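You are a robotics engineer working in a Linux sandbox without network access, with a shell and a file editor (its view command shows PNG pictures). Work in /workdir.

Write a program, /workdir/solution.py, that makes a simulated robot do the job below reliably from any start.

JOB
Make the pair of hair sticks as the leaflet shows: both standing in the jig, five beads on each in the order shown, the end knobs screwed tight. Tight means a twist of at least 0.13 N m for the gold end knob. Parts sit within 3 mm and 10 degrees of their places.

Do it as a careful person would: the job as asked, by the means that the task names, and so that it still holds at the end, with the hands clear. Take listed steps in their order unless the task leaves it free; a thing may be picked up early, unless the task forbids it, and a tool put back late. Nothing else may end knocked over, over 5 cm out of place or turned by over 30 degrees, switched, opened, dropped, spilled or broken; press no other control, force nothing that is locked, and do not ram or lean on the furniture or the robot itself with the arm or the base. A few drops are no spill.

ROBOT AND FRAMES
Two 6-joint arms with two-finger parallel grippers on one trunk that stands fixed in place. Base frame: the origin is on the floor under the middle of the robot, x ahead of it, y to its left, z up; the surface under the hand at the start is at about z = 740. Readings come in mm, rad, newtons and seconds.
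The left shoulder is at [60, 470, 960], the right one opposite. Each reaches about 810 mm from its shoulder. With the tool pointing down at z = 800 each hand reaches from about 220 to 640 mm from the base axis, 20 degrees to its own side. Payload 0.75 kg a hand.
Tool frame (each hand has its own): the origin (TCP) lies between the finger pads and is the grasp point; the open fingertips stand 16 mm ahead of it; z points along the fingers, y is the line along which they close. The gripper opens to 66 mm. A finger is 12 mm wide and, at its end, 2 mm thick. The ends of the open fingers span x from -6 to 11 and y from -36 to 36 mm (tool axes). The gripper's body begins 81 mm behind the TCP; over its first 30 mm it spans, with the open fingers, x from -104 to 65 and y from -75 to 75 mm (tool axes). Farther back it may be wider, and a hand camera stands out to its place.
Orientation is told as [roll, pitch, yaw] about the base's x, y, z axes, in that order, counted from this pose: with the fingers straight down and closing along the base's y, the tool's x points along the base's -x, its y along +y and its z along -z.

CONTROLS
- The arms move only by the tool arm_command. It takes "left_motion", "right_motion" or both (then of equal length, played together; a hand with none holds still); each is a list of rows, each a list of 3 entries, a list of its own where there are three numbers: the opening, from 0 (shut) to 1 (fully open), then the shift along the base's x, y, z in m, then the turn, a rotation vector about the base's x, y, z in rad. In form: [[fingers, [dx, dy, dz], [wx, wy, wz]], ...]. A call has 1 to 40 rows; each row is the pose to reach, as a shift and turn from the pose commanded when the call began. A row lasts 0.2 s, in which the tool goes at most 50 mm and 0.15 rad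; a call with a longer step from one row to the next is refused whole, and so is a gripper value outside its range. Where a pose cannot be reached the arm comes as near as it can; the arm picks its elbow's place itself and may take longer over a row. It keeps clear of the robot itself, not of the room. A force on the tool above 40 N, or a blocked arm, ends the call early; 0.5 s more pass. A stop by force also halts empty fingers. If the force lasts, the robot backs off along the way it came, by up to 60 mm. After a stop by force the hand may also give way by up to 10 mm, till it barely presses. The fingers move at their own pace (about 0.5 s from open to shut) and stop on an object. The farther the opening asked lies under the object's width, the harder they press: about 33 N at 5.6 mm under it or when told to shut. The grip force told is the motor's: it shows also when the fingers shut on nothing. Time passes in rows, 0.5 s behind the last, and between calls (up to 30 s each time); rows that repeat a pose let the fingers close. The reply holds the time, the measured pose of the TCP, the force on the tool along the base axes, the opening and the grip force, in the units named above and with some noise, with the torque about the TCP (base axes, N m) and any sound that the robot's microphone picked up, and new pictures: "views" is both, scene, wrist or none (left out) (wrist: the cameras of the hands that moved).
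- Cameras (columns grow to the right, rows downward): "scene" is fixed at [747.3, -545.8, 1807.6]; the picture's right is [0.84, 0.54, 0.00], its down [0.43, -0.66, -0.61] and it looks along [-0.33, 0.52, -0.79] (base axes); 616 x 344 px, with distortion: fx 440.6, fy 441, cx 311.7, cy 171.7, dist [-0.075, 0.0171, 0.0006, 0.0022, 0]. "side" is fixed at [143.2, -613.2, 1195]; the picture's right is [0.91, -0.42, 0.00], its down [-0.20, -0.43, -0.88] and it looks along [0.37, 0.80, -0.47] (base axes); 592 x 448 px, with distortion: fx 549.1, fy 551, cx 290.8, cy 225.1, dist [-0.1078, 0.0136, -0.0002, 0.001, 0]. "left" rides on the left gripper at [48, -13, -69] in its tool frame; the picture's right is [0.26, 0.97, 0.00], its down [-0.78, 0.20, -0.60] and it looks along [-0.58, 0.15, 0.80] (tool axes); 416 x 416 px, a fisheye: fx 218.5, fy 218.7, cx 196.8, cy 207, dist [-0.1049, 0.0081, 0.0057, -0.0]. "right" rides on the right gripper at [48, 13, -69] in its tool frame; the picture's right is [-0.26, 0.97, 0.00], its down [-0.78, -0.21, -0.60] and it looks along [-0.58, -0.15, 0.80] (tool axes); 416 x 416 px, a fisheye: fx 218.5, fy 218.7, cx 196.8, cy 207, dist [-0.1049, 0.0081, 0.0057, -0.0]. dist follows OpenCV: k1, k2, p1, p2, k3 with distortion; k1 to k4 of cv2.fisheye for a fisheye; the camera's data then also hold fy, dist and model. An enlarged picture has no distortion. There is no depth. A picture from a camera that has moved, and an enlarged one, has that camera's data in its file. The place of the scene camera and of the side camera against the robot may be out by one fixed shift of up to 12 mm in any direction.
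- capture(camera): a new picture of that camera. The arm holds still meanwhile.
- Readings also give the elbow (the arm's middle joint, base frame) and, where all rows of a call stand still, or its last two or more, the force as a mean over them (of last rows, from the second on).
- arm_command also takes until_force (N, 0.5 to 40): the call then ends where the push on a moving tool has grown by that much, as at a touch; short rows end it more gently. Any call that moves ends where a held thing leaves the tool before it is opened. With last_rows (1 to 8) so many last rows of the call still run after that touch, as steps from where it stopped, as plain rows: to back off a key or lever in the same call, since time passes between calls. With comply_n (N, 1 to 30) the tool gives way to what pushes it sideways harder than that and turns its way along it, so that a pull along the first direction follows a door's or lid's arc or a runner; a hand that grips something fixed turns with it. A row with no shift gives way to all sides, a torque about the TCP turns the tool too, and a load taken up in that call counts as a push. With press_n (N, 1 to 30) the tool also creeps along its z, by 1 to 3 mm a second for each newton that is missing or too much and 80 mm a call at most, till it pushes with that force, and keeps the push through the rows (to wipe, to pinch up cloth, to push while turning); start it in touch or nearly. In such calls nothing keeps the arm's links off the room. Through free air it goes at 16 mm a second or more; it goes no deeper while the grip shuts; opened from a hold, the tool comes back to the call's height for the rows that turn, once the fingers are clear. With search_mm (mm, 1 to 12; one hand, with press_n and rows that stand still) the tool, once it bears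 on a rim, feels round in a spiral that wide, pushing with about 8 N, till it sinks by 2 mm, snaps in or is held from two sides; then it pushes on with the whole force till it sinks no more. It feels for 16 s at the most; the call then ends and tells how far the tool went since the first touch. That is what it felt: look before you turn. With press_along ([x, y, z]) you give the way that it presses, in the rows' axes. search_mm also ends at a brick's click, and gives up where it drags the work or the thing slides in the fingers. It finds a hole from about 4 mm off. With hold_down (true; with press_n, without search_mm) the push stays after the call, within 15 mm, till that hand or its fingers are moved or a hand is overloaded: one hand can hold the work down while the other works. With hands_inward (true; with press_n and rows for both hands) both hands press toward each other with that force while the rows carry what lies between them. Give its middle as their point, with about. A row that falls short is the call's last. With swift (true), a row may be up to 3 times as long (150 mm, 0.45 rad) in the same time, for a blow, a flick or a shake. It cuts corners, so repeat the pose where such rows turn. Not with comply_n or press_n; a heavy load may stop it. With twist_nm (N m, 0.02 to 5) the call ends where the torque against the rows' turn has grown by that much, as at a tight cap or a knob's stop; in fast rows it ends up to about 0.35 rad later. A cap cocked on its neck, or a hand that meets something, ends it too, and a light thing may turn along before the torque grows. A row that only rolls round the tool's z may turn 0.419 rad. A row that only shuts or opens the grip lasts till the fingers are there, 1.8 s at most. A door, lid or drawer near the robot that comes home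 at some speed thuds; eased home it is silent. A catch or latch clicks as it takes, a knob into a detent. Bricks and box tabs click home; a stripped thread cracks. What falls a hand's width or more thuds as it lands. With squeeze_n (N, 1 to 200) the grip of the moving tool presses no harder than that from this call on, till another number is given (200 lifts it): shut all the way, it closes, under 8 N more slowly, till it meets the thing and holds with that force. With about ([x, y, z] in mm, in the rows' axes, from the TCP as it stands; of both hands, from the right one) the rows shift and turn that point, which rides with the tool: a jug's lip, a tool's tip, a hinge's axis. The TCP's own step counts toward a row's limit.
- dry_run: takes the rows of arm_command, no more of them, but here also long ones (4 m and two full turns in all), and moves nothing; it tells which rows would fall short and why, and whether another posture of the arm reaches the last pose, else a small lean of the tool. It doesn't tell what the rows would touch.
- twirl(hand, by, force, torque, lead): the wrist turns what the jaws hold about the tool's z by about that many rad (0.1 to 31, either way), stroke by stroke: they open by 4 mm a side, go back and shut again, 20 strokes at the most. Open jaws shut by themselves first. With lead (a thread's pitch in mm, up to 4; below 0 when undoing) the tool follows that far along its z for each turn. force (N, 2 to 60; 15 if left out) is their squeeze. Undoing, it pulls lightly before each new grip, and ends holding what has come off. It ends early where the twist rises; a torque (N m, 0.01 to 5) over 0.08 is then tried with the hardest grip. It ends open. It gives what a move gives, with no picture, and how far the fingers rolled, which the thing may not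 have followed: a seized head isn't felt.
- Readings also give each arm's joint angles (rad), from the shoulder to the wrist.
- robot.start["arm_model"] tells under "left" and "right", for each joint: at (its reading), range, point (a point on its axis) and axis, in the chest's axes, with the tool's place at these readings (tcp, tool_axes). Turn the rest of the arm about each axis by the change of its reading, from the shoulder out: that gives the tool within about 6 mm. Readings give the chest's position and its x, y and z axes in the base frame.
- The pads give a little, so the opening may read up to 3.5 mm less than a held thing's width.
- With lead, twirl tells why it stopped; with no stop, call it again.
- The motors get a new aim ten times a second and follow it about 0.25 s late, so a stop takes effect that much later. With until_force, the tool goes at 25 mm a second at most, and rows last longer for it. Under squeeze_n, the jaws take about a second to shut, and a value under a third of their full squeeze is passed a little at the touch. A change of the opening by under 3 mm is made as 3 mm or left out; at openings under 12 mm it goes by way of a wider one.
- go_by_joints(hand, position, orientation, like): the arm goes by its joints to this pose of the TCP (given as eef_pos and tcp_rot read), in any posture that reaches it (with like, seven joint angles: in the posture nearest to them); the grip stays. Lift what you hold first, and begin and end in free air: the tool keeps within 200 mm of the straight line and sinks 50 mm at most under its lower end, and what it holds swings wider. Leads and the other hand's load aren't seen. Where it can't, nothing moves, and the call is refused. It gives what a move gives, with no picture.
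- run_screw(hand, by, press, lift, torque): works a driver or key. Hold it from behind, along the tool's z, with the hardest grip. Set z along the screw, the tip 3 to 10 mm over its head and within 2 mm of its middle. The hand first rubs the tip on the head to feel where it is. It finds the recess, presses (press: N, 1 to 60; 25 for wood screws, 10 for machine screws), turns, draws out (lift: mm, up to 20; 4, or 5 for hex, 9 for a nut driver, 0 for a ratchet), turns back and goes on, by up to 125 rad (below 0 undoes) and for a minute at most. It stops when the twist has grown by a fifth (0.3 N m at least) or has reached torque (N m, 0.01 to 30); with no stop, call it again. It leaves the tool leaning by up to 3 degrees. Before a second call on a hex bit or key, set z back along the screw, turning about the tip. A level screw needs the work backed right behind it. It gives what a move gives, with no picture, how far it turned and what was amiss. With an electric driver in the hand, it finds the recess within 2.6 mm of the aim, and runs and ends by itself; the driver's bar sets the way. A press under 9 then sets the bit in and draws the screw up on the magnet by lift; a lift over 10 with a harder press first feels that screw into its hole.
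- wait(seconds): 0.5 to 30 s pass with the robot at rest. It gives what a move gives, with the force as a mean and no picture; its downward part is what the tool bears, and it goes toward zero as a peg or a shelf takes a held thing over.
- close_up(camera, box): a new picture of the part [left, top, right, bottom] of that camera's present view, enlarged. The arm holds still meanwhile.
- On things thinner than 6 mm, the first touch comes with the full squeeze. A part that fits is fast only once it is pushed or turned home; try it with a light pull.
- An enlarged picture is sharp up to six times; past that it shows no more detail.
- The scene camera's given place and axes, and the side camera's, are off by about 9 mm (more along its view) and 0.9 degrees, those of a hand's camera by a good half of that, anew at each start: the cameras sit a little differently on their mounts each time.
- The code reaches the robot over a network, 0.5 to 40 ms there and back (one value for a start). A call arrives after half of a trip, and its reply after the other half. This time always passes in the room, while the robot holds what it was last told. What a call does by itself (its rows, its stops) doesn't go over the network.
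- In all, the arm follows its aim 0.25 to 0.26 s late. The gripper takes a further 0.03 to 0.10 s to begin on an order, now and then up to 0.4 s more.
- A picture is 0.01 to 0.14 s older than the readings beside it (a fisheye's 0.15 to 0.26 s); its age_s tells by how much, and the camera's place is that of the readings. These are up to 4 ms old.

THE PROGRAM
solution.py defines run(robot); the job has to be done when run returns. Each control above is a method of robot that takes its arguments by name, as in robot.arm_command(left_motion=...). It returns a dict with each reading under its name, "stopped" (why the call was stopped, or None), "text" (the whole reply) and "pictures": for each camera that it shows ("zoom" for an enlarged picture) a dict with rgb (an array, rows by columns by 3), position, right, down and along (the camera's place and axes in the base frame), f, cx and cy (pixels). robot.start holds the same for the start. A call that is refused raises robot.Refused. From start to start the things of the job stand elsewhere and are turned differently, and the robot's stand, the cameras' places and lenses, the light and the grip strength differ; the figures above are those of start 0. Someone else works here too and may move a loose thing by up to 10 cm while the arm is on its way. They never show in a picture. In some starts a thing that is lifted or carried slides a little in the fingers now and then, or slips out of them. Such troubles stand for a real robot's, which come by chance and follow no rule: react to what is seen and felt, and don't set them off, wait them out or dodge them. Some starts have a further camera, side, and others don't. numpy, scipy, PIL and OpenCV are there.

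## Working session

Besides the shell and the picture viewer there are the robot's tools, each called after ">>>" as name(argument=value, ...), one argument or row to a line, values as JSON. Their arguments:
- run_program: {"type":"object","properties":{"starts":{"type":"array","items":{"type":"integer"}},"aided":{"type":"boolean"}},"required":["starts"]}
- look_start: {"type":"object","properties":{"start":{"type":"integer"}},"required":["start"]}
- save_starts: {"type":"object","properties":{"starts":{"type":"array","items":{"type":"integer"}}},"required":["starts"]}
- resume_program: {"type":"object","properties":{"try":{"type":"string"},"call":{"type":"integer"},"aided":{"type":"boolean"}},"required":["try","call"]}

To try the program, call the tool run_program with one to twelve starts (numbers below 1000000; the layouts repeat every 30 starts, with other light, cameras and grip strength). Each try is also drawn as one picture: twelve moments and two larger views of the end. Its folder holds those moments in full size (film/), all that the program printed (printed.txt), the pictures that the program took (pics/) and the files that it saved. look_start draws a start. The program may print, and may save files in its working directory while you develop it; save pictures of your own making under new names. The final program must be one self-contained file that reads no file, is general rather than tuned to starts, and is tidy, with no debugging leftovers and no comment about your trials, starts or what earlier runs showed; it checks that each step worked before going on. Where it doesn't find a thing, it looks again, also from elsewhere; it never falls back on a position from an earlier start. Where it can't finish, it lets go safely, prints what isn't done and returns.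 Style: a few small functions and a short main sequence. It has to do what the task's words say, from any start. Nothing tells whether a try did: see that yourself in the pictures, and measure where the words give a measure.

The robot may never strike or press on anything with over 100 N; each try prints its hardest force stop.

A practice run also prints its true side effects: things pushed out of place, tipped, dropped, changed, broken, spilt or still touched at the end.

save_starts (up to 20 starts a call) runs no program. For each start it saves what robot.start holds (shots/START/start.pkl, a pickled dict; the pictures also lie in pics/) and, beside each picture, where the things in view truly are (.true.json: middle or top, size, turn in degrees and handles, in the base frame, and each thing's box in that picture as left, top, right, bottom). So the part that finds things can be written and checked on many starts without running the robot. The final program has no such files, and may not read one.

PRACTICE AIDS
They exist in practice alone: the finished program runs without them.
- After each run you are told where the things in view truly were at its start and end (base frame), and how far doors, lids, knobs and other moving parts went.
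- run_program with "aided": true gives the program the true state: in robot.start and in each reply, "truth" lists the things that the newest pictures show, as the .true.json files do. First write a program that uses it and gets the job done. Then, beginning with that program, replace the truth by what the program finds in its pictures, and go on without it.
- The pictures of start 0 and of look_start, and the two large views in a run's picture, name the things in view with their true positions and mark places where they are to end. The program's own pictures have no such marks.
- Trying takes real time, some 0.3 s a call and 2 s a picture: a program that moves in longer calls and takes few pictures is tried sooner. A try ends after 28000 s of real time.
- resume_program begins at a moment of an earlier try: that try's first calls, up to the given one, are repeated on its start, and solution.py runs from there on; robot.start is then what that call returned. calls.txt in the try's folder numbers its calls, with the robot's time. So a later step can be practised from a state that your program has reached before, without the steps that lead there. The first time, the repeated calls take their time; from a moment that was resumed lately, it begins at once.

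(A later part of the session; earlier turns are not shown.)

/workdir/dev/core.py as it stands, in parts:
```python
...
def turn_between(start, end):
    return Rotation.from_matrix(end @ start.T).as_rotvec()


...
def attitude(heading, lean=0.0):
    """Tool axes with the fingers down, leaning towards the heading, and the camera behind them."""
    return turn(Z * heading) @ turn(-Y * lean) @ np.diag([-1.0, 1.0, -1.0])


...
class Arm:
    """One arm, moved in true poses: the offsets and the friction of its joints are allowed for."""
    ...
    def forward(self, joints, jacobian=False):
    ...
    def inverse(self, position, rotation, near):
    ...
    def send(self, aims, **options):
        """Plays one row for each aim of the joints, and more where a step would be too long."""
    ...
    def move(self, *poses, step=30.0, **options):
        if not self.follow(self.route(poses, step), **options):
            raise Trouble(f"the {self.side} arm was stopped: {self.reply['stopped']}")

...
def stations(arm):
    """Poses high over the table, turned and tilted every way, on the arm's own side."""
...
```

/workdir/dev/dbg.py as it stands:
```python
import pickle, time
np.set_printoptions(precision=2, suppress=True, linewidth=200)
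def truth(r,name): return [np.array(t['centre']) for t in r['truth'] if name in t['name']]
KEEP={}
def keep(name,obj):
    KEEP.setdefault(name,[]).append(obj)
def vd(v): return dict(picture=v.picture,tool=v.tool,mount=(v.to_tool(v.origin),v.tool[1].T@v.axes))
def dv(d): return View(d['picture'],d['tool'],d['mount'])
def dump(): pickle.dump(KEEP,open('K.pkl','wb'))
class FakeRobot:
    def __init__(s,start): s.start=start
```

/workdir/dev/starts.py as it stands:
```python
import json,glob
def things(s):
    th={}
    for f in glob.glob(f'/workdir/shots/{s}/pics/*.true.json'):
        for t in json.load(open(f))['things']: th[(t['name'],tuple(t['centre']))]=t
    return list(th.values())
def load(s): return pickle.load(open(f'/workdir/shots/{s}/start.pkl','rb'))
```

```bash
cd /workdir && cat > tmp/a.py <<'E'
exec(open('dev/core.py').read()); exec(open('dev/dbg.py').read()); exec(open('dev/starts.py').read())
np.set_printoptions(precision=1)
K=pickle.load(open('runs/011_start3/K.pkl','rb'))
L=Arm(FakeRobot(load(3)),'left')
def est(r):
    j=np.array(r['left_joint angles'])[L.JOINTS]
    p,R,J=L.forward(j,True)
    Rm=Rotation.from_euler("xyz", r["left_tcp_rot"]).as_matrix() @ attitude(0)
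    w=np.r_[[1/0.15]*3,[1/0.0015]*3]
    A=np.vstack([J*w[:,None],np.eye(6)/0.0006]); b=np.r_[np.r_[r['left_eef_pos']-p,turn_between(R,Rm)]*w,np.zeros(6)]
    return j+np.linalg.lstsq(A,b,rcond=None)[0]
q0=K['ramp'][0][0]; d=np.array([1,-1,1,1,1,1.])
for aim,r in K['ramp']+K['still']:
    q=est(r); print('%5.0f'%((aim-q0)[0]*1000),(q-q0)*1000*d,'  err',(aim-q)*1000*d,np.array(r['left_eef_pos'])-L.forward(aim)[0],r['left_wrist_force'])
E
python3 tmp/a.py
```

```text
    0 [ -5.3   4.9  11.7  14.1  -5.6 -13.2]   err [  5.3  -4.9 -11.7 -14.1   5.6  13.2] [-0.6  1.4 -1. ] [2.3, -2.1, 3.0]
    2 [ -5.6   5.4  13.2  14.1  -6.8 -13. ]   err [  7.6  -3.4 -11.2 -12.1   8.8  15. ] [ 1.2  2.  -1.4] [0.4, 0.1, 1.5]
    4 [-2.5  5.1 18.6 15.6 -6.5 -9.2]   err [  6.5  -1.1 -14.6 -11.6  10.5  13.2] [ 0.5  2.  -3.9] [1.5, -1.6, 2.2]
    6 [-0.6  4.8 22.1 17.1 -5.3 -7.9]   err [  6.6   1.2 -16.1 -11.1  11.3  13.9] [ 0.3  2.3 -5.8] [4.5, -3.5, 3.1]
    8 [ 0.5  5.  25.3 20.9 -3.9 -8. ]   err [  7.5   3.  -17.3 -12.9  11.9  16. ] [ 0.6  2.5 -7.2] [1.0, -1.8, 0.3]
   10 [ 4.4  5.2 25.3 20.9 -1.8 -4. ]   err [  5.6   4.8 -15.3 -10.9  11.8  14. ] [ 0.3  1.7 -7.5] [0.2, 0.1, 0.1]
   12 [ 6.5  4.4 25.8 21.  -1.7 -1.2]   err [  5.5   7.6 -13.8  -9.   13.7  13.2] [ 0.9  1.4 -8.5] [5.2, -5.5, 1.2]
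   14 [ 8.1  4.2 25.9 23.1  8.4 -1.1]   err [  5.9   9.8 -11.9  -9.1   5.6  15.1] [ 0.3  2.3 -9.7] [-1.1, 1.9, 0.0]
   16 [11.5  4.5 26.3 23.8  8.8  2.9]   err [  4.5  11.5 -10.3  -7.8   7.2  13.1] [  0.3   1.6 -10. ] [4.1, -5.9, 2.4]
   18 [12.   4.8 27.8 26.   8.4  3. ]   err [ 6.  13.2 -9.8 -8.   9.6 15. ] [  1.2   1.7 -10.6] [4.4, -5.6, 2.1]
   20 [12.8  4.3 28.9 36.7 12.3  2.9]   err [  7.2  15.7  -8.9 -16.7   7.7  17.1] [  0.5   1.2 -11.8] [2.5, -2.5, 0.2]
   22 [14.6  4.8 30.9 36.8 12.5  2.9]   err [  7.4  17.2  -8.9 -14.8   9.5  19.1] [  1.1   1.3 -12.5] [6.5, -6.3, 1.2]
   24 [16.7  4.7 36.3 36.8 12.9  5.7]   err [  7.3  19.3 -12.3 -12.8  11.1  18.3] [  0.9   1.9 -14.8] [4.4, -4.4, 0.8]
   26 [19.   5.  39.8 39.7 17.5  7.9]   err [  7.   21.  -13.8 -13.7   8.5  18.1] [  0.2   2.3 -16.4] [1.6, -1.3, -1.3]
   28 [21.3  5.2 39.7 39.8 20.5  9.9]   err [  6.7  22.8 -11.7 -11.8   7.5  18.1] [  0.5   2.2 -16.8] [3.7, -2.9, -0.1]
   30 [25.2  5.4 39.6 39.8 20.5 13. ]   err [ 4.8 24.6 -9.6 -9.8  9.5 17. ] [  0.4   1.1 -17. ] [7.1, -6.4, 1.2]
   32 [27.5  5.6 46.6 42.2 20.6 23.9]   err [  4.5  26.4 -14.6 -10.2  11.4   8.1] [ -0.4   1.5 -19.6] [6.7, -7.9, 1.6]
   34 [28.6  6.5 46.8 44.7 22.2 21.9]   err [  5.4  27.5 -12.8 -10.7  11.8  12.1] [  0.4   1.4 -19.7] [8.1, -8.4, -0.2]
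   36 [30.2  7.  48.5 46.9 24.3 22. ]   err [  5.8  29.  -12.5 -10.9  11.7  14. ] [  0.6   1.5 -20.3] [8.3, -8.8, 0.1]
   38 [32.3  8.1 51.8 47.1 24.5 24.9]   err [  5.7  29.9 -13.8  -9.1  13.5  13.1] [  0.7   1.7 -21.1] [8.3, -8.9, 0.1]
   40 [34.2 10.  53.7 50.8 29.4 26.7]   err [  5.8  30.  -13.7 -10.8  10.6  13.3] [  0.2   1.9 -21.4] [4.3, -4.3, -1.8]
   38 [35.3 10.2 53.7 50.6 29.4 26.8]   err [  2.7  27.8 -15.7 -12.6   8.6  11.2] [ -1.9   1.2 -20.8] [0.4, -0.6, -3.0]
   36 [33.5 10.6 53.5 51.  29.5 25.1]   err [  2.5  25.4 -17.5 -15.    6.5  10.9] [ -2.9   1.4 -20.2] [-2.6, 1.6, -3.0]
   34 [31.2 10.4 51.6 48.9 26.5 24. ]   err [  2.8  23.6 -17.6 -14.9   7.5  10. ] [ -2.6   1.4 -19.2] [3.1, -3.1, 0.1]
   32 [30.3 11.1 52.5 48.8 24.8 23.9]   err [  1.7  20.9 -20.5 -16.8   7.2   8.1] [ -3.8   1.2 -18.8] [1.8, -3.8, -0.4]
   30 [27.1 11.5 52.2 48.8 24.7 21.8]   err [  2.9  18.5 -22.2 -18.8   5.3   8.2] [ -4.1   1.9 -18.2] [-1.7, 2.4, -2.2]
   28 [26.6 12.1 51.7 45.1 17.4 20.1]   err [  1.4  15.9 -23.7 -17.1  10.6   7.9] [ -3.9   1.  -16.9] [1.0, -3.8, -0.5]
   26 [21.6 12.3 51.6 45.  17.6 15. ]   err [  4.4  13.7 -25.6 -19.    8.4  11. ] [ -3.4   2.5 -16.3] [-1.4, 0.5, -0.7]
   24 [21.2 12.2 50.3 36.7 18.1 15. ]   err [  2.8  11.8 -26.3 -12.7   5.9   9. ] [ -3.8   3.3 -15.7] [-2.3, 2.4, -1.8]
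   22 [20.4 12.4 49.2 37.  17.2 14.9]   err [  1.6   9.6 -27.2 -15.    4.8   7.1] [ -4.8   2.6 -14.9] [-4.4, 3.8, -3.1]
   20 [16.7 13.4 44.7 36.8 17.1 12.8]   err [  3.3   6.6 -24.7 -16.8   2.9   7.2] [ -4.1   2.9 -12.5] [-5.0, 4.3, -3.9]
   18 [17.  13.  43.1 33.  15.4 12.9]   err [  1.    5.  -25.1 -15.    2.6   5.1] [ -5.    2.3 -11.8] [-3.8, 3.1, -2.0]
   16 [15.7 13.4 40.  31.2 15.5 12.9]   err [  0.3   2.6 -24.  -15.2   0.5   3.1] [ -5.4   2.  -10.1] [-5.2, 5.4, -2.1]
   14 [11.  13.6 33.  30.6 13.6  7.7]   err [  3.    0.4 -19.  -16.6   0.4   6.3] [-3.6  2.2 -7.1] [-4.8, 5.9, -2.6]
   12 [10.8 13.3 30.7 22.5  5.1  7.8]   err [  1.2  -1.3 -18.7 -10.5   6.9   4.2] [-2.6  1.3 -5.6] [0.8, -1.4, 0.2]
   10 [10.  13.4 31.2 20.9  3.7  8. ]   err [  0.   -3.4 -21.2 -10.9   6.3   2. ] [-3.8  1.2 -5.3] [-5.9, 7.2, -2.4]
    8 [ 7.4 13.9 27.7 20.9  3.5  4. ]   err [  0.6  -5.9 -19.7 -12.9   4.5   4. ] [-3.7  1.2 -3.4] [-8.3, 7.9, -2.3]
    6 [ 4.3 10.1 20.3 20.9  5.1  1.1]   err [  1.7  -4.1 -14.3 -14.9   0.9   4.9] [-3.1  0.9 -2.7] [-8.7, 8.3, -2.3]
    4 [ 2.1  8.5 16.9 18.7 -3.3  0.7]   err [  1.9  -4.5 -12.9 -14.7   7.3   3.3] [-2.1  0.1 -1.5] [0.1, -0.7, 1.8]
    2 [-1.4  9.1 18.6 18.8 -5.2 -2.3]   err [  3.4  -7.1 -16.6 -16.8   7.2   4.3] [-2.3  1.1 -1.3] [-1.6, 1.5, 0.2]
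    0 [ -1.8   5.4  16.8  17.   -5.3 -11.2]   err [  1.8  -5.4 -16.8 -17.    5.3  11.2] [-3.3  0.6 -2.5] [-8.4, 7.8, -2.8]
   -2 [ -5.8   2.8  13.4  15.9  -4.  -11.1]   err [  3.8  -4.8 -15.4 -17.9   2.    9.1] [-2.7  1.3 -2.7] [-7.4, 8.0, -2.6]
   -4 [ -6.4   1.2  11.8   8.9  -5.3 -13. ]   err [  2.4  -5.2 -15.8 -12.9   1.3   9. ] [-2.8  1.7 -2.6] [-6.8, 6.9, -1.4]
   -6 [ -8.7   1.   12.   10.3  -5.3 -14.9]   err [  2.7  -7.  -18.  -16.3  -0.7   8.9] [-3.8  1.9 -2.5] [-6.6, 5.3, -1.3]
   -8 [ -9.   -1.   10.5   9.1 -10.3 -15.1]   err [  1.   -7.  -18.5 -17.1   2.3   7.1] [-4.2  0.9 -2.6] [-4.2, 4.1, -0.7]
  -10 [-12.7  -4.4   5.3   9.1 -12.1 -16.2]   err [  2.7  -5.6 -15.3 -19.1   2.1   6.2] [-3.4  0.9 -2.2] [-7.4, 7.5, -2.7]
  -12 [-13.7  -4.2   4.6   1.7 -13.6 -18.3]   err [  1.7  -7.8 -16.6 -13.7   1.6   6.3] [-3.2  1.3 -1.4] [-3.1, 3.3, -0.8]
  -14 [-14.9  -7.2   4.8  -0.  -13.7 -18. ]   err [  0.9  -6.8 -18.8 -14.   -0.3   4. ] [-4.2  1.5 -3. ] [-7.7, 7.2, -1.0]
  -16 [-18.8 -11.   -1.9   0.  -15.2 -22.8]   err [  2.8  -5.  -14.1 -16.   -0.8   6.8] [-3.1  1.5 -2.3] [-8.2, 8.4, -3.2]
  -18 [-20.8 -13.3  -3.8  -0.1 -26.2 -25. ]   err [  2.8  -4.7 -14.2 -17.9   8.2   7. ] [-2.1  0.1 -1.9] [0.6, -0.9, 2.0]
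  -20 [-23.6 -13.1  -3.8  -0.3 -27.2 -27.1]   err [  3.6  -6.9 -16.2 -19.7   7.2   7.1] [-2.5  0.7 -1.4] [-2.4, 2.7, 0.7]
  -22 [-24.9 -13.9  -4.1  -2.  -27.3 -28.9]   err [  2.9  -8.1 -17.9 -20.    5.3   6.9] [-3.3  0.7 -1.5] [-5.7, 5.8, -0.6]
  -24 [-29.  -20.9  -9.4  -6.9 -27.7 -32. ]   err [  5.   -3.1 -14.6 -17.1   3.7   8. ] [-1.8  1.7 -3.4] [-5.5, 5.4, -0.4]
  -26 [-29.3 -23.1  -8.9 -10.4 -31.2 -32.3]   err [  3.3  -2.9 -17.1 -15.6   5.2   6.3] [-2.5  1.5 -4.3] [-8.2, 7.3, -1.5]
  -28 [-29.6 -23.3  -9.1 -11.9 -31.4 -32. ]   err [  1.6  -4.7 -18.9 -16.1   3.4   4. ] [-3.8  1.  -4. ] [-4.3, 4.5, 0.0]
  -30 [-34.2 -23.8 -10.5 -10.3 -31.1 -36.3]   err [  4.2  -6.2 -19.5 -19.7   1.1   6.3] [-3.5  2.2 -3.6] [-5.1, 4.9, -0.7]
  -32 [-37.1 -23.9 -10.6 -12.2 -38.3 -48.2]   err [  5.1  -8.1 -21.4 -19.8   6.3  16.2] [-2.7  2.1 -2.8] [-8.2, 8.1, -1.7]
  -34 [-38.7 -29.9 -21.  -13.9 -33.2 -48.1]   err [  4.7  -4.1 -13.  -20.1  -0.8  14.1] [-2.7  1.5 -2.5] [-8.6, 8.6, -2.5]
  -36 [-38.9 -30.3 -20.  -22.8 -40.4 -48. ]   err [  2.9  -5.7 -16.  -13.2   4.4  12. ] [-2.3  1.4 -2.3] [1.1, -0.8, 1.9]
  -38 [-39.7 -30.4 -19.9 -23.2 -40.5 -48.1]   err [  1.7  -7.6 -18.1 -14.8   2.5  10.1] [-3.4  1.3 -2.1] [-3.3, 3.7, -0.1]
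  -40 [-43.8 -33.5 -21.5 -22.9 -41.5 -51.2]   err [  3.8  -6.5 -18.5 -17.1   1.5  11.2] [-3.1  2.  -2.9] [-8.6, 7.9, -2.5]
  -38 [-43.8 -34.1 -22.9 -22.9 -41.1 -51.2]   err [  5.8  -3.9 -15.1 -15.1   3.1  13.2] [-1.3  2.5 -3.1] [-4.9, 4.1, -0.8]
  -36 [-42.4 -34.4 -23.1 -22.8 -40.5 -51.1]   err [  6.4  -1.6 -12.9 -13.2   4.5  15.1] [-0.4  2.4 -3.6] [0.3, -0.1, 0.3]
  -34 [-41.  -34.1 -22.8 -17.  -40.1 -50.1]   err [  7.    0.1 -11.2 -17.    6.1  16.1] [-0.2  1.8 -3.9] [-1.6, 2.1, -0.9]
  -32 [-38.1 -34.9 -23.1 -17.4 -40.3 -48. ]   err [  6.1   2.9  -8.9 -14.6   8.3  16. ] [ 0.5  1.2 -4.5] [3.0, -3.0, 0.8]
  -30 [-35.7 -34.7 -17.9 -17.2 -40.1 -44.3]   err [  5.7   4.7 -12.1 -12.8  10.1  14.3] [ 0.1  1.5 -6.6] [4.5, -4.7, 2.6]
  -28 [-34.  -34.9 -18.  -14.1 -33.2 -44.3]   err [  6.    6.9 -10.  -13.9   5.2  16.3] [-0.2  1.8 -7.5] [-1.5, 2.2, -1.6]
  -26 [-33.5 -34.9 -18.  -14.  -33.2 -44.2]   err [  7.5   8.9  -8.  -12.    7.2  18.2] [ 1.2  2.1 -7.8] [4.0, -3.4, 0.6]
  -24 [-30.3 -35.3 -10.8 -14.  -33.3 -41.1]   err [  6.3  11.3 -13.2 -10.    9.3  17.1] [  0.4   2.4 -11. ] [5.8, -5.3, 2.5]
  -22 [-29.1 -34.8  -7.4  -9.  -33.4 -41.1]   err [  7.1  12.8 -14.6 -13.   11.4  19.1] [  0.5   2.2 -12.2] [2.7, -3.4, 0.0]
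  -20 [-28.3 -34.8  -6.5  -8.8 -32.8 -34.3]   err [  8.3  14.8 -13.5 -11.2  12.8  14.3] [  1.3   2.8 -12.9] [4.7, -2.6, 0.5]
  -18 [-24.8 -34.8  -6.3  -7.1 -31.4 -29.1]   err [  6.8  16.8 -11.7 -10.9  13.4  11.1] [  1.3   1.7 -13.4] [3.2, -3.9, -1.2]
  -16 [-23.2 -35.   -2.6  -3.2 -29.8 -27.2]   err [  7.2  19.  -13.4 -12.8  13.8  11.2] [  1.    1.8 -15.3] [6.8, -5.9, 1.0]
  -14 [-21.6 -34.6  -0.2  -3.  -29.3 -27. ]   err [  7.6  20.6 -13.8 -11.   15.3  13. ] [  1.4   2.1 -16.2] [7.4, -6.8, 0.1]
  -12 [-20.5 -33.9   0.9   1.6 -20.3 -27.1]   err [  8.5  21.9 -12.9 -13.6   8.3  15.1] [  0.7   3.  -17.1] [3.3, -2.7, -2.2]
  -10 [-17.8 -34.    0.8   2.  -19.3 -25.1]   err [  7.8  24.  -10.8 -12.    9.3  15.1] [  1.1   2.5 -17.5] [4.3, -4.4, -0.2]
   -8 [-14.3 -33.8   1.1   2.  -19.  -20.3]   err [  6.3  25.8  -9.1 -10.   11.   12.3] [  1.1   1.7 -17.8] [7.1, -8.1, 1.2]
   -6 [-11.2 -34.   11.5   5.2 -19.8 -19.9]   err [  5.2  28.  -17.5 -11.2  13.8  13.9] [ -0.4   1.9 -22. ] [8.5, -8.8, 0.2]
   -4 [ -9.9 -33.7  11.8   6.6 -19.3 -18.1]   err [  5.9  29.7 -15.8 -10.6  15.3  14.1] [  0.4   2.  -22.2] [9.1, -9.3, 0.7]
   -2 [ -8.7 -31.6  14.3  11.7 -13.7 -18.2]   err [  6.7  29.6 -16.3 -13.7  11.7  16.2] [ -0.2   2.4 -22.5] [4.9, -4.6, -0.7]
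    0 [ -6.5 -31.1  14.3  11.8 -13.5 -16.2]   err [  6.5  31.1 -14.3 -11.8  13.5  16.2] [  0.5   2.1 -22.5] [8.6, -8.3, 0.5]
    0 [ -6.5 -30.4  15.   11.8 -13.4 -16.2]   err [  6.5  30.4 -15.  -11.8  13.4  16.2] [  0.4   2.2 -22.5] [8.2, -7.5, 0.1]
    0 [ -6.4 -30.3  15.1  11.8 -13.3 -16.2]   err [  6.4  30.3 -15.1 -11.8  13.3  16.2] [  0.3   2.2 -22.4] [5.9, -7.3, -0.1]
    0 [ -6.3 -29.5  16.3  11.8 -13.7 -16.2]   err [  6.3  29.5 -16.3 -11.8  13.7  16.2] [  0.2   2.2 -22.3] [7.3, -6.1, -1.1]
    0 [ -6.3 -29.3  16.4  11.8 -13.5 -16.2]   err [  6.3  29.3 -16.4 -11.8  13.5  16.2] [  0.1   2.3 -22.2] [7.1, -6.7, -1.1]
    0 [ -6.2 -28.6  17.   11.9 -13.5 -16.2]   err [  6.2  28.6 -17.  -11.9  13.5  16.2] [  0.    2.3 -22.1] [7.2, -7.7, -0.8]
    0 [ -6.2 -28.7  17.3  11.9 -13.4 -16.2]   err [  6.2  28.7 -17.3 -11.9  13.4  16.2] [ -0.1   2.4 -22.3] [5.7, -5.7, -0.4]
    0 [ -6.1 -28.5  17.3  11.9 -13.3 -16.2]   err [  6.1  28.5 -17.3 -11.9  13.3  16.2] [ -0.2   2.4 -22.2] [5.9, -5.9, -0.7]
    0 [ -6.  -27.8  18.5  11.9 -13.7 -16.1]   err [  6.   27.8 -18.5 -11.9  13.7  16.1] [ -0.3   2.4 -22.1] [5.2, -5.7, -1.1]
    0 [ -5.9 -27.2  18.8  11.9 -13.6 -16.1]   err [  5.9  27.2 -18.8 -11.9  13.6  16.1] [ -0.4   2.4 -21.9] [5.9, -6.1, -1.3]
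    0 [ -6.  -27.   18.8  11.9 -13.5 -16.1]   err [  6.   27.  -18.8 -11.9  13.5  16.1] [ -0.4   2.5 -21.8] [5.7, -5.3, -1.1]
    0 [ -5.9 -27.   18.6  12.  -13.6 -16.1]   err [  5.9  27.  -18.6 -12.   13.6  16.1] [ -0.4   2.3 -21.7] [4.8, -6.1, -0.9]
    0 [ -5.8 -26.7  18.6  12.  -13.5 -16.1]   err [  5.8  26.7 -18.6 -12.   13.5  16.1] [ -0.5   2.3 -21.5] [4.8, -5.2, -0.2]
```

```bash
cd /workdir && cat > dev/e7.py <<'E'
def run(robot):
    L=Arm(robot,'left'); Rr=Arm(robot,'right')
    Rr.move(stations(Rr)[0])
    rng=np.random.default_rng(1)
    for A in (L,Rr):
        s=1 if A is L else -1
        poses=[(350,330,950,0,0),(400,300,850,-1.5,0.0),(300,400,860,-0.3,0.2),(500,330,850,-0.3,0.1),(560,300,860,-0.3,0.25),(464,100,960,-0.75,0.35),(464,42,955,-0.8,0.35),(500,60,990,-0.7,0.5),(440,100,980,-0.7,0.0),(360,60,900,-0.9,0.2),(330,100,860,-0.9,0.0),(400,150,950,-0.3,0.9),(330,330,950,0.3,0)]
        for x,y,z,h,l in poses:
            p=np.array([x,s*y,z]); R=attitude(s*h,l)
            A.sag*=0
            A.move((p,R)); q=A.inverse(p,R,A.joints)
            d=np.array([1,-1,1,1,1,1.])
            for sg in (1,-1,1,-1):
                back=np.array([.02,.055,.04,.03,.03,.03])
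                A.send([q+sg*d*back*k for k in (.5,1,1,.8,.6,.4,.2,0,0)])
                r=dict(A.reply); r.pop('pictures',None); keep(A.side,(A.aim.copy(),-sg*d,r))
    dump()
E
cat dev/core.py dev/dbg.py dev/e7.py > solution.py
```

```text
(no output)
```

>>> run_program(
  starts=[0,8],
  aided=true,
)

```text
start 0: the program ran to its end; ended at 307 s after 131 calls; force stops 0; side effects: none; picture: runs/012_start0/film.png
truly, at the start (base frame, mm): brown hair stick middle [388.0, 302.0, 764.0], turned 0.0 degrees; gold spacer bead middle [402.0, -141.0, 748.0], turned -116.0 degrees; pink barrel bead middle [398.0, -37.0, 751.0], turned -116.0 degrees; white pearl bead middle [426.0, -205.0, 752.0], turned -116.0 degrees; teal faceted bead middle [422.0, -100.0, 751.0], turned -116.0 degrees; purple drum bead middle [337.0, -160.0, 749.0], turned -116.0 degrees; brown hair stick middle [436.0, 302.0, 764.0], turned 0.0 degrees; gold spacer bead middle [488.0, -81.0, 748.0], turned -116.0 degrees; pink barrel bead middle [382.0, -182.0, 751.0], turned -116.0 degrees; white pearl bead middle [378.0, -78.0, 752.0], turned -116.0 degrees; teal faceted bead middle [357.0, -119.0, 751.0], turned -116.0 degrees; purple drum bead middle [467.0, -122.0, 749.0], turned -116.0 degrees; gold end knob middle [539.0, 323.0, 757.0], turned -91.0 degrees; gold end knob middle [537.0, 277.0, 757.0], turned -90.0 degrees; orange barrel bead middle [443.0, -59.0, 751.0], turned -116.0 degrees; bead tray middle [412.0, -121.0, 744.0], turned -116.0 degrees
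truly, at the end (base frame, mm): brown hair stick middle [388.0, 302.0, 764.0], turned 0.0 degrees; gold spacer bead middle [402.0, -141.0, 748.0], turned -116.0 degrees; pink barrel bead middle [398.0, -37.0, 751.0], turned -116.0 degrees; white pearl bead middle [426.0, -205.0, 752.0], turned -116.0 degrees; teal faceted bead middle [422.0, -100.0, 751.0], turned -116.0 degrees; purple drum bead middle [337.0, -160.0, 749.0], turned -116.0 degrees; brown hair stick middle [436.0, 302.0, 764.0], turned 0.0 degrees; gold spacer bead middle [488.0, -81.0, 748.0], turned -116.0 degrees; pink barrel bead middle [382.0, -182.0, 751.0], turned -116.0 degrees; white pearl bead middle [378.0, -78.0, 752.0], turned -116.0 degrees; teal faceted bead middle [357.0, -119.0, 751.0], turned -116.0 degrees; purple drum bead middle [467.0, -122.0, 749.0], turned -116.0 degrees; gold end knob middle [539.0, 323.0, 757.0], turned -91.0 degrees; gold end knob middle [537.0, 277.0, 757.0], turned -90.0 degrees; green faceted bead middle [447.0, -163.0, 751.0], turned -116.0 degrees; bandana middle [490.0, -490.0, 744.0], its own corners [[292.0, -586.0, 740.0], [545.0, -506.0, 744.0], [695.0, -440.0, 741.0], [385.0, -571.0, 741.0]], 60% lying open

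start 8: the program ran to its end; ended at 311 s after 131 calls; force stops 0; side effects: none; picture: runs/012_start8/film.png
truly, at the start (base frame, mm): brown hair stick middle [288.0, 352.0, 764.0], turned 0.0 degrees; gold spacer bead middle [350.0, -180.0, 748.0], turned -117.0 degrees; pink barrel bead middle [347.0, -75.0, 751.0], turned -117.0 degrees; white pearl bead middle [374.0, -244.0, 752.0], turned -117.0 degrees; teal faceted bead middle [371.0, -139.0, 751.0], turned -117.0 degrees; purple drum bead middle [285.0, -198.0, 749.0], turned -117.0 degrees; brown hair stick middle [336.0, 352.0, 764.0], turned 0.0 degrees; gold spacer bead middle [436.0, -121.0, 748.0], turned -117.0 degrees; pink barrel bead middle [329.0, -221.0, 751.0], turned -117.0 degrees; white pearl bead middle [326.0, -116.0, 752.0], turned -117.0 degrees; teal faceted bead middle [306.0, -157.0, 751.0], turned -117.0 degrees; purple drum bead middle [416.0, -162.0, 749.0], turned -117.0 degrees; gold end knob middle [447.0, 373.0, 757.0], turned -86.0 degrees; gold end knob middle [442.0, 326.0, 757.0], turned -90.0 degrees; orange barrel bead middle [392.0, -98.0, 751.0], turned -117.0 degrees; bead tray middle [361.0, -160.0, 744.0], turned -117.0 degrees
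truly, at the end (base frame, mm): brown hair stick middle [288.0, 352.0, 764.0], turned 0.0 degrees; gold spacer bead middle [350.0, -180.0, 748.0], turned -117.0 degrees; pink barrel bead middle [347.0, -75.0, 751.0], turned -117.0 degrees; white pearl bead middle [374.0, -244.0, 752.0], turned -117.0 degrees; teal faceted bead middle [371.0, -139.0, 751.0], turned -117.0 degrees; purple drum bead middle [285.0, -198.0, 749.0], turned -117.0 degrees; brown hair stick middle [336.0, 352.0, 764.0], turned 0.0 degrees; gold spacer bead middle [436.0, -121.0, 748.0], turned -117.0 degrees; pink barrel bead middle [329.0, -221.0, 751.0], turned -117.0 degrees; white pearl bead middle [326.0, -116.0, 752.0], turned -117.0 degrees; teal faceted bead middle [306.0, -157.0, 751.0], turned -117.0 degrees; purple drum bead middle [416.0, -162.0, 749.0], turned -117.0 degrees; gold end knob middle [447.0, 373.0, 757.0], turned -86.0 degrees; gold end knob middle [442.0, 326.0, 757.0], turned -90.0 degrees; bandana middle [390.0, -440.0, 744.0], its own corners [[192.0, -536.0, 740.0], [445.0, -456.0, 744.0], [595.0, -390.0, 741.0], [285.0, -521.0, 741.0]], 60% lying open; green faceted bead middle [395.0, -203.0, 751.0], turned -117.0 degrees
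```

```bash
cd /workdir && cat > tmp/a.py <<'E'
exec(open('dev/core.py').read()); exec(open('dev/dbg.py').read()); exec(open('dev/starts.py').read())
np.set_printoptions(precision=1)
def est(L,r):
    s=L.side
    j=np.array(r[s+'_joint angles'])[L.JOINTS]
    p,R,J=L.forward(j,True)
    Rm=Rotation.from_euler("xyz", r[s+"_tcp_rot"]).as_matrix() @ attitude(0)
    w=np.r_[[1/0.15]*3,[1/0.0015]*3]
    A=np.vstack([J*w[:,None],np.eye(6)/0.0006]); b=np.r_[np.r_[r[s+'_eef_pos']-p,turn_between(R,Rm)]*w,np.zeros(6)]
    return j+np.linalg.lstsq(A,b,rcond=None)[0]
for s in (0,8):
  K=pickle.load(open(f'runs/012_start{s}/K.pkl','rb'))
  for side in ('left','right'):
    L=Arm(FakeRobot(load(s)),side); D=K[side]
    for i in range(0,len(D),4):
        e=np.array([(aim-est(L,r))*1000 for aim,w,r in D[i:i+4]]); w=np.array([d[1] for d in D[i:i+4]])
        p,R,J=L.forward(D[i][0],True); lever=J[2]+np.cross(J[3:].T,-120*R[:,2])[:,2]
        print(side[0],'mid',e.mean(0),'half',(e*w).mean(0),'lever',lever.round(), 'rep',np.array(D[i][2][side+'_eef_pos'])-D[i+2][2][side+'_eef_pos'],np.array(D[i+1][2][side+'_eef_pos'])-D[i+3][2][side+'_eef_pos'])
E
python3 tmp/a.py
```

```text
l mid [ 0.7  1.8 -7.3 -2.8  2.2  2.3] half [-0.4 13.   8.5  5.7  5.1 -0.5] lever [   0. -322. -278.    0.    0.   -0.] rep [-0.3 -0.9  0.1] [ 0.   0.3 -0.5]
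l mid [  9.2  -9.    0.7 -21.7 -15.6  23.8] half [ 1.9 16.4  7.8  0.9  4.7  1.8] lever [   0. -380. -239.   -0.    0.   -0.] rep [-0.4  1.1  0. ] [-0.1 -0.4  0.9]
l mid [  7.6  15.6  -9.  -20.3  -7.2  25.2] half [ 2.6 10.8  7.2 -1.   6.2  6.9] lever [   0. -226. -230.    0.  -16.    0.] rep [-0.5  0.5 -0.4] [ 0.5  0.1 -0.3]
l mid [  3.7  -7.1 -14.6 -11.6   6.3  10.5] half [ 1.7 19.5 10.1  2.6  0.7  2.2] lever [   0. -450. -265.   -0.   -8.    0.] rep [ 0.7 -0.4  0.1] [ 0.7  1.  -1. ]
l mid [  3.6 -10.1 -16.6 -10.3  10.8  14.1] half [ 2.1 19.5  7.1  1.3  3.1  4. ] lever [   0. -498. -290.   -1.  -20.    0.] rep [0.1 0.3 0.5] [-0.3  0.6  0.1]
l mid [  3.1 -12.6 -13.1 -11.6   8.    8.3] half [ 2.3 21.8 12.   2.3 -0.3  2.7] lever [   0. -507. -322.    0.  -27.    0.] rep [0.8 0.2 0.6] [-0.8 -0.1  0.5]
l mid [  2.9 -13.4 -16.7 -10.   12.2   6.1] half [ 1.7 22.2  9.   3.1  1.5  2.2] lever [   0. -547. -326.   -0.  -27.    0.] rep [-0.3 -1.   0.1] [-0.3 -0.5  0.4]
l mid [  2.7 -14.5 -15.7 -12.    9.8   9.1] half [ 1.8 19.9  6.6  2.6  5.6  4.9] lever [   0. -544. -337.   -2.  -38.    0.] rep [0.  0.  0.8] [-0.9  0.2  0. ]
l mid [  3.7 -12.3 -16.8  -8.   12.    4.7] half [ 2.2 18.7  4.2  0.9  5.2  4.4] lever [   0. -530. -299.    0.    0.   -0.] rep [-0.2  0.6  0.2] [-0.4  0.4  0.5]
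l mid [  2.5  -8.  -17.4  -9.2  10.6   9. ] half [ 2.4 19.4  7.6  3.2  6.6  3. ] lever [   0. -484. -297.   -1.  -16.    0.] rep [ 0.  -0.6  0.5] [-0.2 -0.5 -0.2]
l mid [  3.   -7.3 -14.8  -8.4   9.6   8.5] half [ 2.6 19.   8.2  1.1  3.6  2.9] lever [  -0. -458. -266.    0.    0.   -0.] rep [-1.5  1.5  0.1] [0.1 0.2 0.5]
l mid [ -0.   -5.5 -11.7  17.2   4.2 -11.9] half [ 2.7 16.1  9.2  0.2  3.   3.8] lever [   0. -383. -291.  -31.    8.    0.] rep [ 0.5 -0.5 -0.6] [ 0.4 -0.3  0.1]
l mid [-3.8  3.9 -7.5  5.7  2.7 -6.5] half [ 1.5 11.2  6.4  3.1  5.7  2.7] lever [   0. -304. -277.    0.    0.   -0.] rep [-1.1 -0.5 -0.5] [-0.1 -0.1  0.5]
r mid [  8.4  17.6   0.  -12.2 -13.4  14.4] half [ 1.3 15.   5.4  4.   6.   3.2] lever [   0. -322. -278.    0.    0.   -0.] rep [-0.4 -0.2  0.4] [-0.3 -0.2 -0.1]
r mid [ 14.9   0.7  13.7 -29.9 -48.4  34.8] half [ 1.6 17.4  6.4  2.2  3.5  3. ] lever [   0. -380. -239.    0.    0.   -0.] rep [-0.1 -0.3 -0.5] [ 0.7 -1.   0.2]
r mid [ 24.2  37.6   2.2 -45.9 -41.6  61. ] half [ 1.  11.5  6.5  4.   3.8  0.9] lever [   0. -226. -230.    0.  -16.    0.] rep [ 0.1 -0.3 -0.3] [ 0.4  0.  -0.8]
r mid [ 10.9   5.9  -9.9 -27.5  -8.8  27.7] half [ 2.2 18.6  4.3  1.4  6.4  5.5] lever [   0. -450. -265.   -0.   -8.    0.] rep [-0.2 -0.1 -0.1] [0.6 0.6 1.1]
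r mid [  9.2   3.8 -15.5 -31.8  -3.8  29.4] half [ 2.7 21.6  7.5  2.4  3.6  5.7] lever [   0. -498. -290.   -0.  -20.    0.] rep [-0.4  0.5  0. ] [-0.3  0.  -0.2]
r mid [  9.2  -5.7  -1.2 -30.1 -10.7  25.2] half [ 1.7 21.7  8.9  3.6  1.4  5.7] lever [   0. -507. -322.    0.  -27.    0.] rep [0.8 0.1 0.1] [-0.3 -0.1  0. ]
r mid [  9.4  -9.8  -0.8 -27.9 -10.4  19.4] half [ 1.2 22.6  6.9  5.2  4.6  1.9] lever [   0. -547. -326.   -0.  -27.    0.] rep [-0.6 -0.7  0.1] [-1.3 -0.1  0.3]
r mid [  8.3  -8.9  -2.4 -29.7  -6.8  23.8] half [ 2.  21.5  6.5  4.8  3.4  4.1] lever [   0. -544. -337.   -2.  -38.    0.] rep [-0.2  0.4  0.2] [-0.3  0.4 -1. ]
r mid [  8.1 -10.2   3.1 -20.5 -11.7   9.5] half [ 1.9 24.2  9.   3.5 -0.1  3.2] lever [   0. -530. -299.    0.    0.   -0.] rep [-0.2 -0.2 -1.3] [0.7 1.2 1.9]
r mid [ 10.6   0.7  -7.3 -30.2 -10.6  25.7] half [ 2.2 21.7  8.4  3.2  3.2  4.2] lever [   0. -484. -297.   -1.  -16.    0.] rep [-0.4  0.4 -0.3] [ 0.3 -0.5 -0.4]
r mid [  8.6   5.2  -9.6 -21.9  -7.8  18.5] half [ 1.8 19.3  5.9  3.8  3.4  1.9] lever [   0. -458. -266.    0.    0.   -0.] rep [-0.5 -0.6 -0.9] [-0.6 -0.2  0.3]
r mid [  8.2  13.9  -8.9 -17.1  18.4  33.6] half [ 2.4 18.4  7.   3.2  4.3  1.5] lever [   0. -383. -291.  -31.    8.    0.] rep [0.1 0.1 0. ] [-0.4  0.2 -0.9]
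r mid [  3.6  19.    2.6  -4.3 -15.3   6.2] half [ 1.7 16.1  8.   3.4  2.2  4.1] lever [   0. -304. -277.    0.    0.   -0.] rep [0.7 0.5 0. ] [-0.1 -0.5 -0.6]
l mid [-5.   6.  -9.5  5.1 -1.6 -8.5] half [ 1.6 12.7  7.4  2.4  3.5  2.1] lever [   0. -322. -278.   -0.    0.    0.] rep [-0.8 -0.6 -0.7] [-1.2 -0.1 -0.7]
l mid [  6.2  -1.1  -9.7 -19.8  -6.2  17.2] half [ 2.1 15.   6.5  4.9  5.3  0.7] lever [   0. -380. -239.   -0.   -0.    0.] rep [-0.1  0.4 -0.3] [ 0.8  1.4 -0.5]
l mid [ -0.7  20.4  -9.8  -1.9 -11.9  -0.7] half [ 2.3 10.5  7.9  0.8  3.3  4.5] lever [   0. -226. -230.    0.  -16.   -0.] rep [ 0.5 -0.3  0.4] [-0.6 -0.1 -0.5]
l mid [ -0.6   0.3 -24.9  -1.   13.6  -0.1] half [ 3.4 17.4  7.3  0.1  4.3  7.7] lever [   0. -450. -265.   -0.   -8.   -0.] rep [ 0.8 -0.2  0. ] [-0.6 -0.1  0.5]
l mid [ -0.5  -3.5 -25.   -0.8  13.    0.9] half [ 2.6 19.   7.1  3.   4.4  2.7] lever [   0. -499. -290.   -1.  -20.   -0.] rep [0.2 0.2 0.6] [ 0.4 -0.6 -0.2]
l mid [ -1.7  -8.3 -18.3   0.7   9.8  -4.6] half [ 1.4 19.7  8.6  4.1  2.9 -0.5] lever [   0. -507. -322.    0.  -27.   -0.] rep [-0.2 -0.5  0.1] [-0.2  0.5 -0.8]
l mid [ -1.2  -7.1 -27.1  -1.1  14.8  -2.9] half [ 2.2 19.5  5.2  3.5  5.4  1.5] lever [   0. -548. -326.   -1.  -27.   -0.] rep [-0.2 -0.3  0.1] [ 0.4  0.2 -0.9]
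l mid [ -2.   -9.9 -22.3   0.   12.3  -6.9] half [ 2.4 20.5  7.6  1.3  4.   2.2] lever [   0. -544. -337.   -2.  -38.   -0.] rep [0.1 0.  0.4] [ 0.2 -0.9 -0.5]
l mid [ -2.1  -7.4 -22.2  -0.1  13.3  -4. ] half [ 2.  17.9  3.2  2.5  6.7  2.5] lever [  -0. -531. -299.   -0.    0.    0.] rep [-0.8  1.3 -0.4] [-0.2 -0.1 -0.4]
l mid [ -3.   -4.7 -19.8   4.8  11.1  -4.8] half [ 1.7 19.6  7.   3.5  5.8  2.5] lever [   0. -484. -297.   -1.  -16.   -0.] rep [ 1.7  0.8 -1.2] [-0.3 -0.3  0. ]
l mid [ -1.7  -3.1 -19.1  -2.1   9.6  -0.9] half [ 1.8 16.8  5.5  3.2  6.6  1.7] lever [  -0. -458. -266.   -0.    0.    0.] rep [-0.6  0.1  1.1] [-0.2  0.2 -0.2]
l mid [ -7.3  -4.2 -11.6  15.5  -8.2 -15.7] half [ 2.2 16.3  9.3 -1.1  1.9  5.4] lever [   0. -383. -291.  -31.    8.   -0.] rep [-0.1 -0.4 -0.3] [-0.5  0.3  0.2]
l mid [ -7.8   4.4  -5.5  10.3  -4.9 -11.5] half [ 3.1 11.9  6.2  0.6  4.5  2.3] lever [   0. -304. -277.    0.    0.    0.] rep [-0.5 -0.2  0.5] [ 1.  -0.1  0.9]
r mid [  8.9  12.8   8.8 -18.3 -22.3  19. ] half [ 1.7 15.5  8.4  4.8  4.7 -0.4] lever [   0. -322. -278.    0.    0.    0.] rep [-0.7  0.3 -0.3] [-0.7  1.5 -0.3]
r mid [ 10.2  -2.   21.8 -26.6 -59.1  27.1] half [ 2.9 17.8  7.7  3.   4.4  4.2] lever [   0. -380. -239.   -0.   -0.    0.] rep [0.5 0.4 0.1] [-0.2 -0.1 -0.1]
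r mid [ 21.3  38.2   5.6 -47.1 -48.3  59.5] half [ 4.1 13.4  9.1 -2.2  3.9  8.1] lever [   0. -226. -230.    0.  -16.   -0.] rep [-0.4 -0.5 -0.3] [ 0.4  0.1 -0.3]
r mid [ 12.5   4.3  -4.7 -35.2 -16.7  34. ] half [ 2.7 20.1  9.5  2.   3.4  3.2] lever [   0. -450. -265.   -0.   -8.   -0.] rep [-0.5 -0.3 -0.4] [0.1 0.  0.7]
r mid [  9.8  -0.2  -3.8 -34.4 -16.7  30.4] half [ 3.  22.   9.5  3.4  1.9  2.2] lever [   0. -499. -290.   -1.  -20.   -0.] rep [1.4 0.3 0. ] [1.4 0.4 0.4]
r mid [ 10.3 -10.    9.7 -32.3 -20.8  26.2] half [ 4.2 21.4  7.2 -0.5  5.   7.8] lever [   0. -507. -322.    0.  -27.   -0.] rep [-0.4 -0.2 -0.7] [-0.9 -0.3 -0.6]
r mid [  9.2 -14.8  12.5 -30.  -21.3  23.8] half [ 2.2 22.6  7.9  5.1  5.2  2.6] lever [   0. -548. -326.   -0.  -27.   -0.] rep [-0.9 -0.4 -0.8] [ 0.3 -0.1  0.3]
r mid [  8.7 -16.6  14.8 -34.1 -22.4  27.7] half [ 3.3 21.2  6.5  0.5  5.4  3.7] lever [   0. -544. -337.   -2.  -38.   -0.] rep [-0.1  0.3 -0.4] [ 0.4 -0.5 -0.1]
r mid [  9.7 -21.5  26.4 -25.8 -28.5   7.4] half [ 2.5 21.   4.3  3.   5.2  6.2] lever [   0. -531. -299.    0.    0.    0.] rep [-0.3  0.1 -1.1] [-0.2 -0.8 -1.3]
r mid [ 10.   -3.8   3.7 -29.9 -18.2  25. ] half [ 3.  20.4  7.3  1.   3.3  3.2] lever [   0. -484. -297.   -1.  -16.   -0.] rep [-1.5 -1.2 -0.8] [ 0.1 -0.3  0.1]
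r mid [  9.4   4.1  -4.1 -25.7 -16.7  21.8] half [ 3.1 20.2  8.5  1.3  3.3  3.5] lever [   0. -458. -266.    0.    0.    0.] rep [-0.4 -0.5  0.8] [0.1 0.1 1.3]
r mid [  8.4  14.6  -4.5 -29.7  20.1  46.3] half [ 2.3 17.3  8.9 -0.2  1.2  5.4] lever [   0. -383. -291.  -31.    8.   -0.] rep [-0.4 -0.4 -0.5] [ 0.5 -0.1  0.4]
r mid [  5.1  17.    6.8  -9.5 -19.6   8.1] half [ 2.2 15.7  7.4  2.3  5.1  0.8] lever [   0. -304. -277.    0.    0.    0.] rep [ 0.3 -0.6  0.2] [-0.1  0.7  0. ]
```

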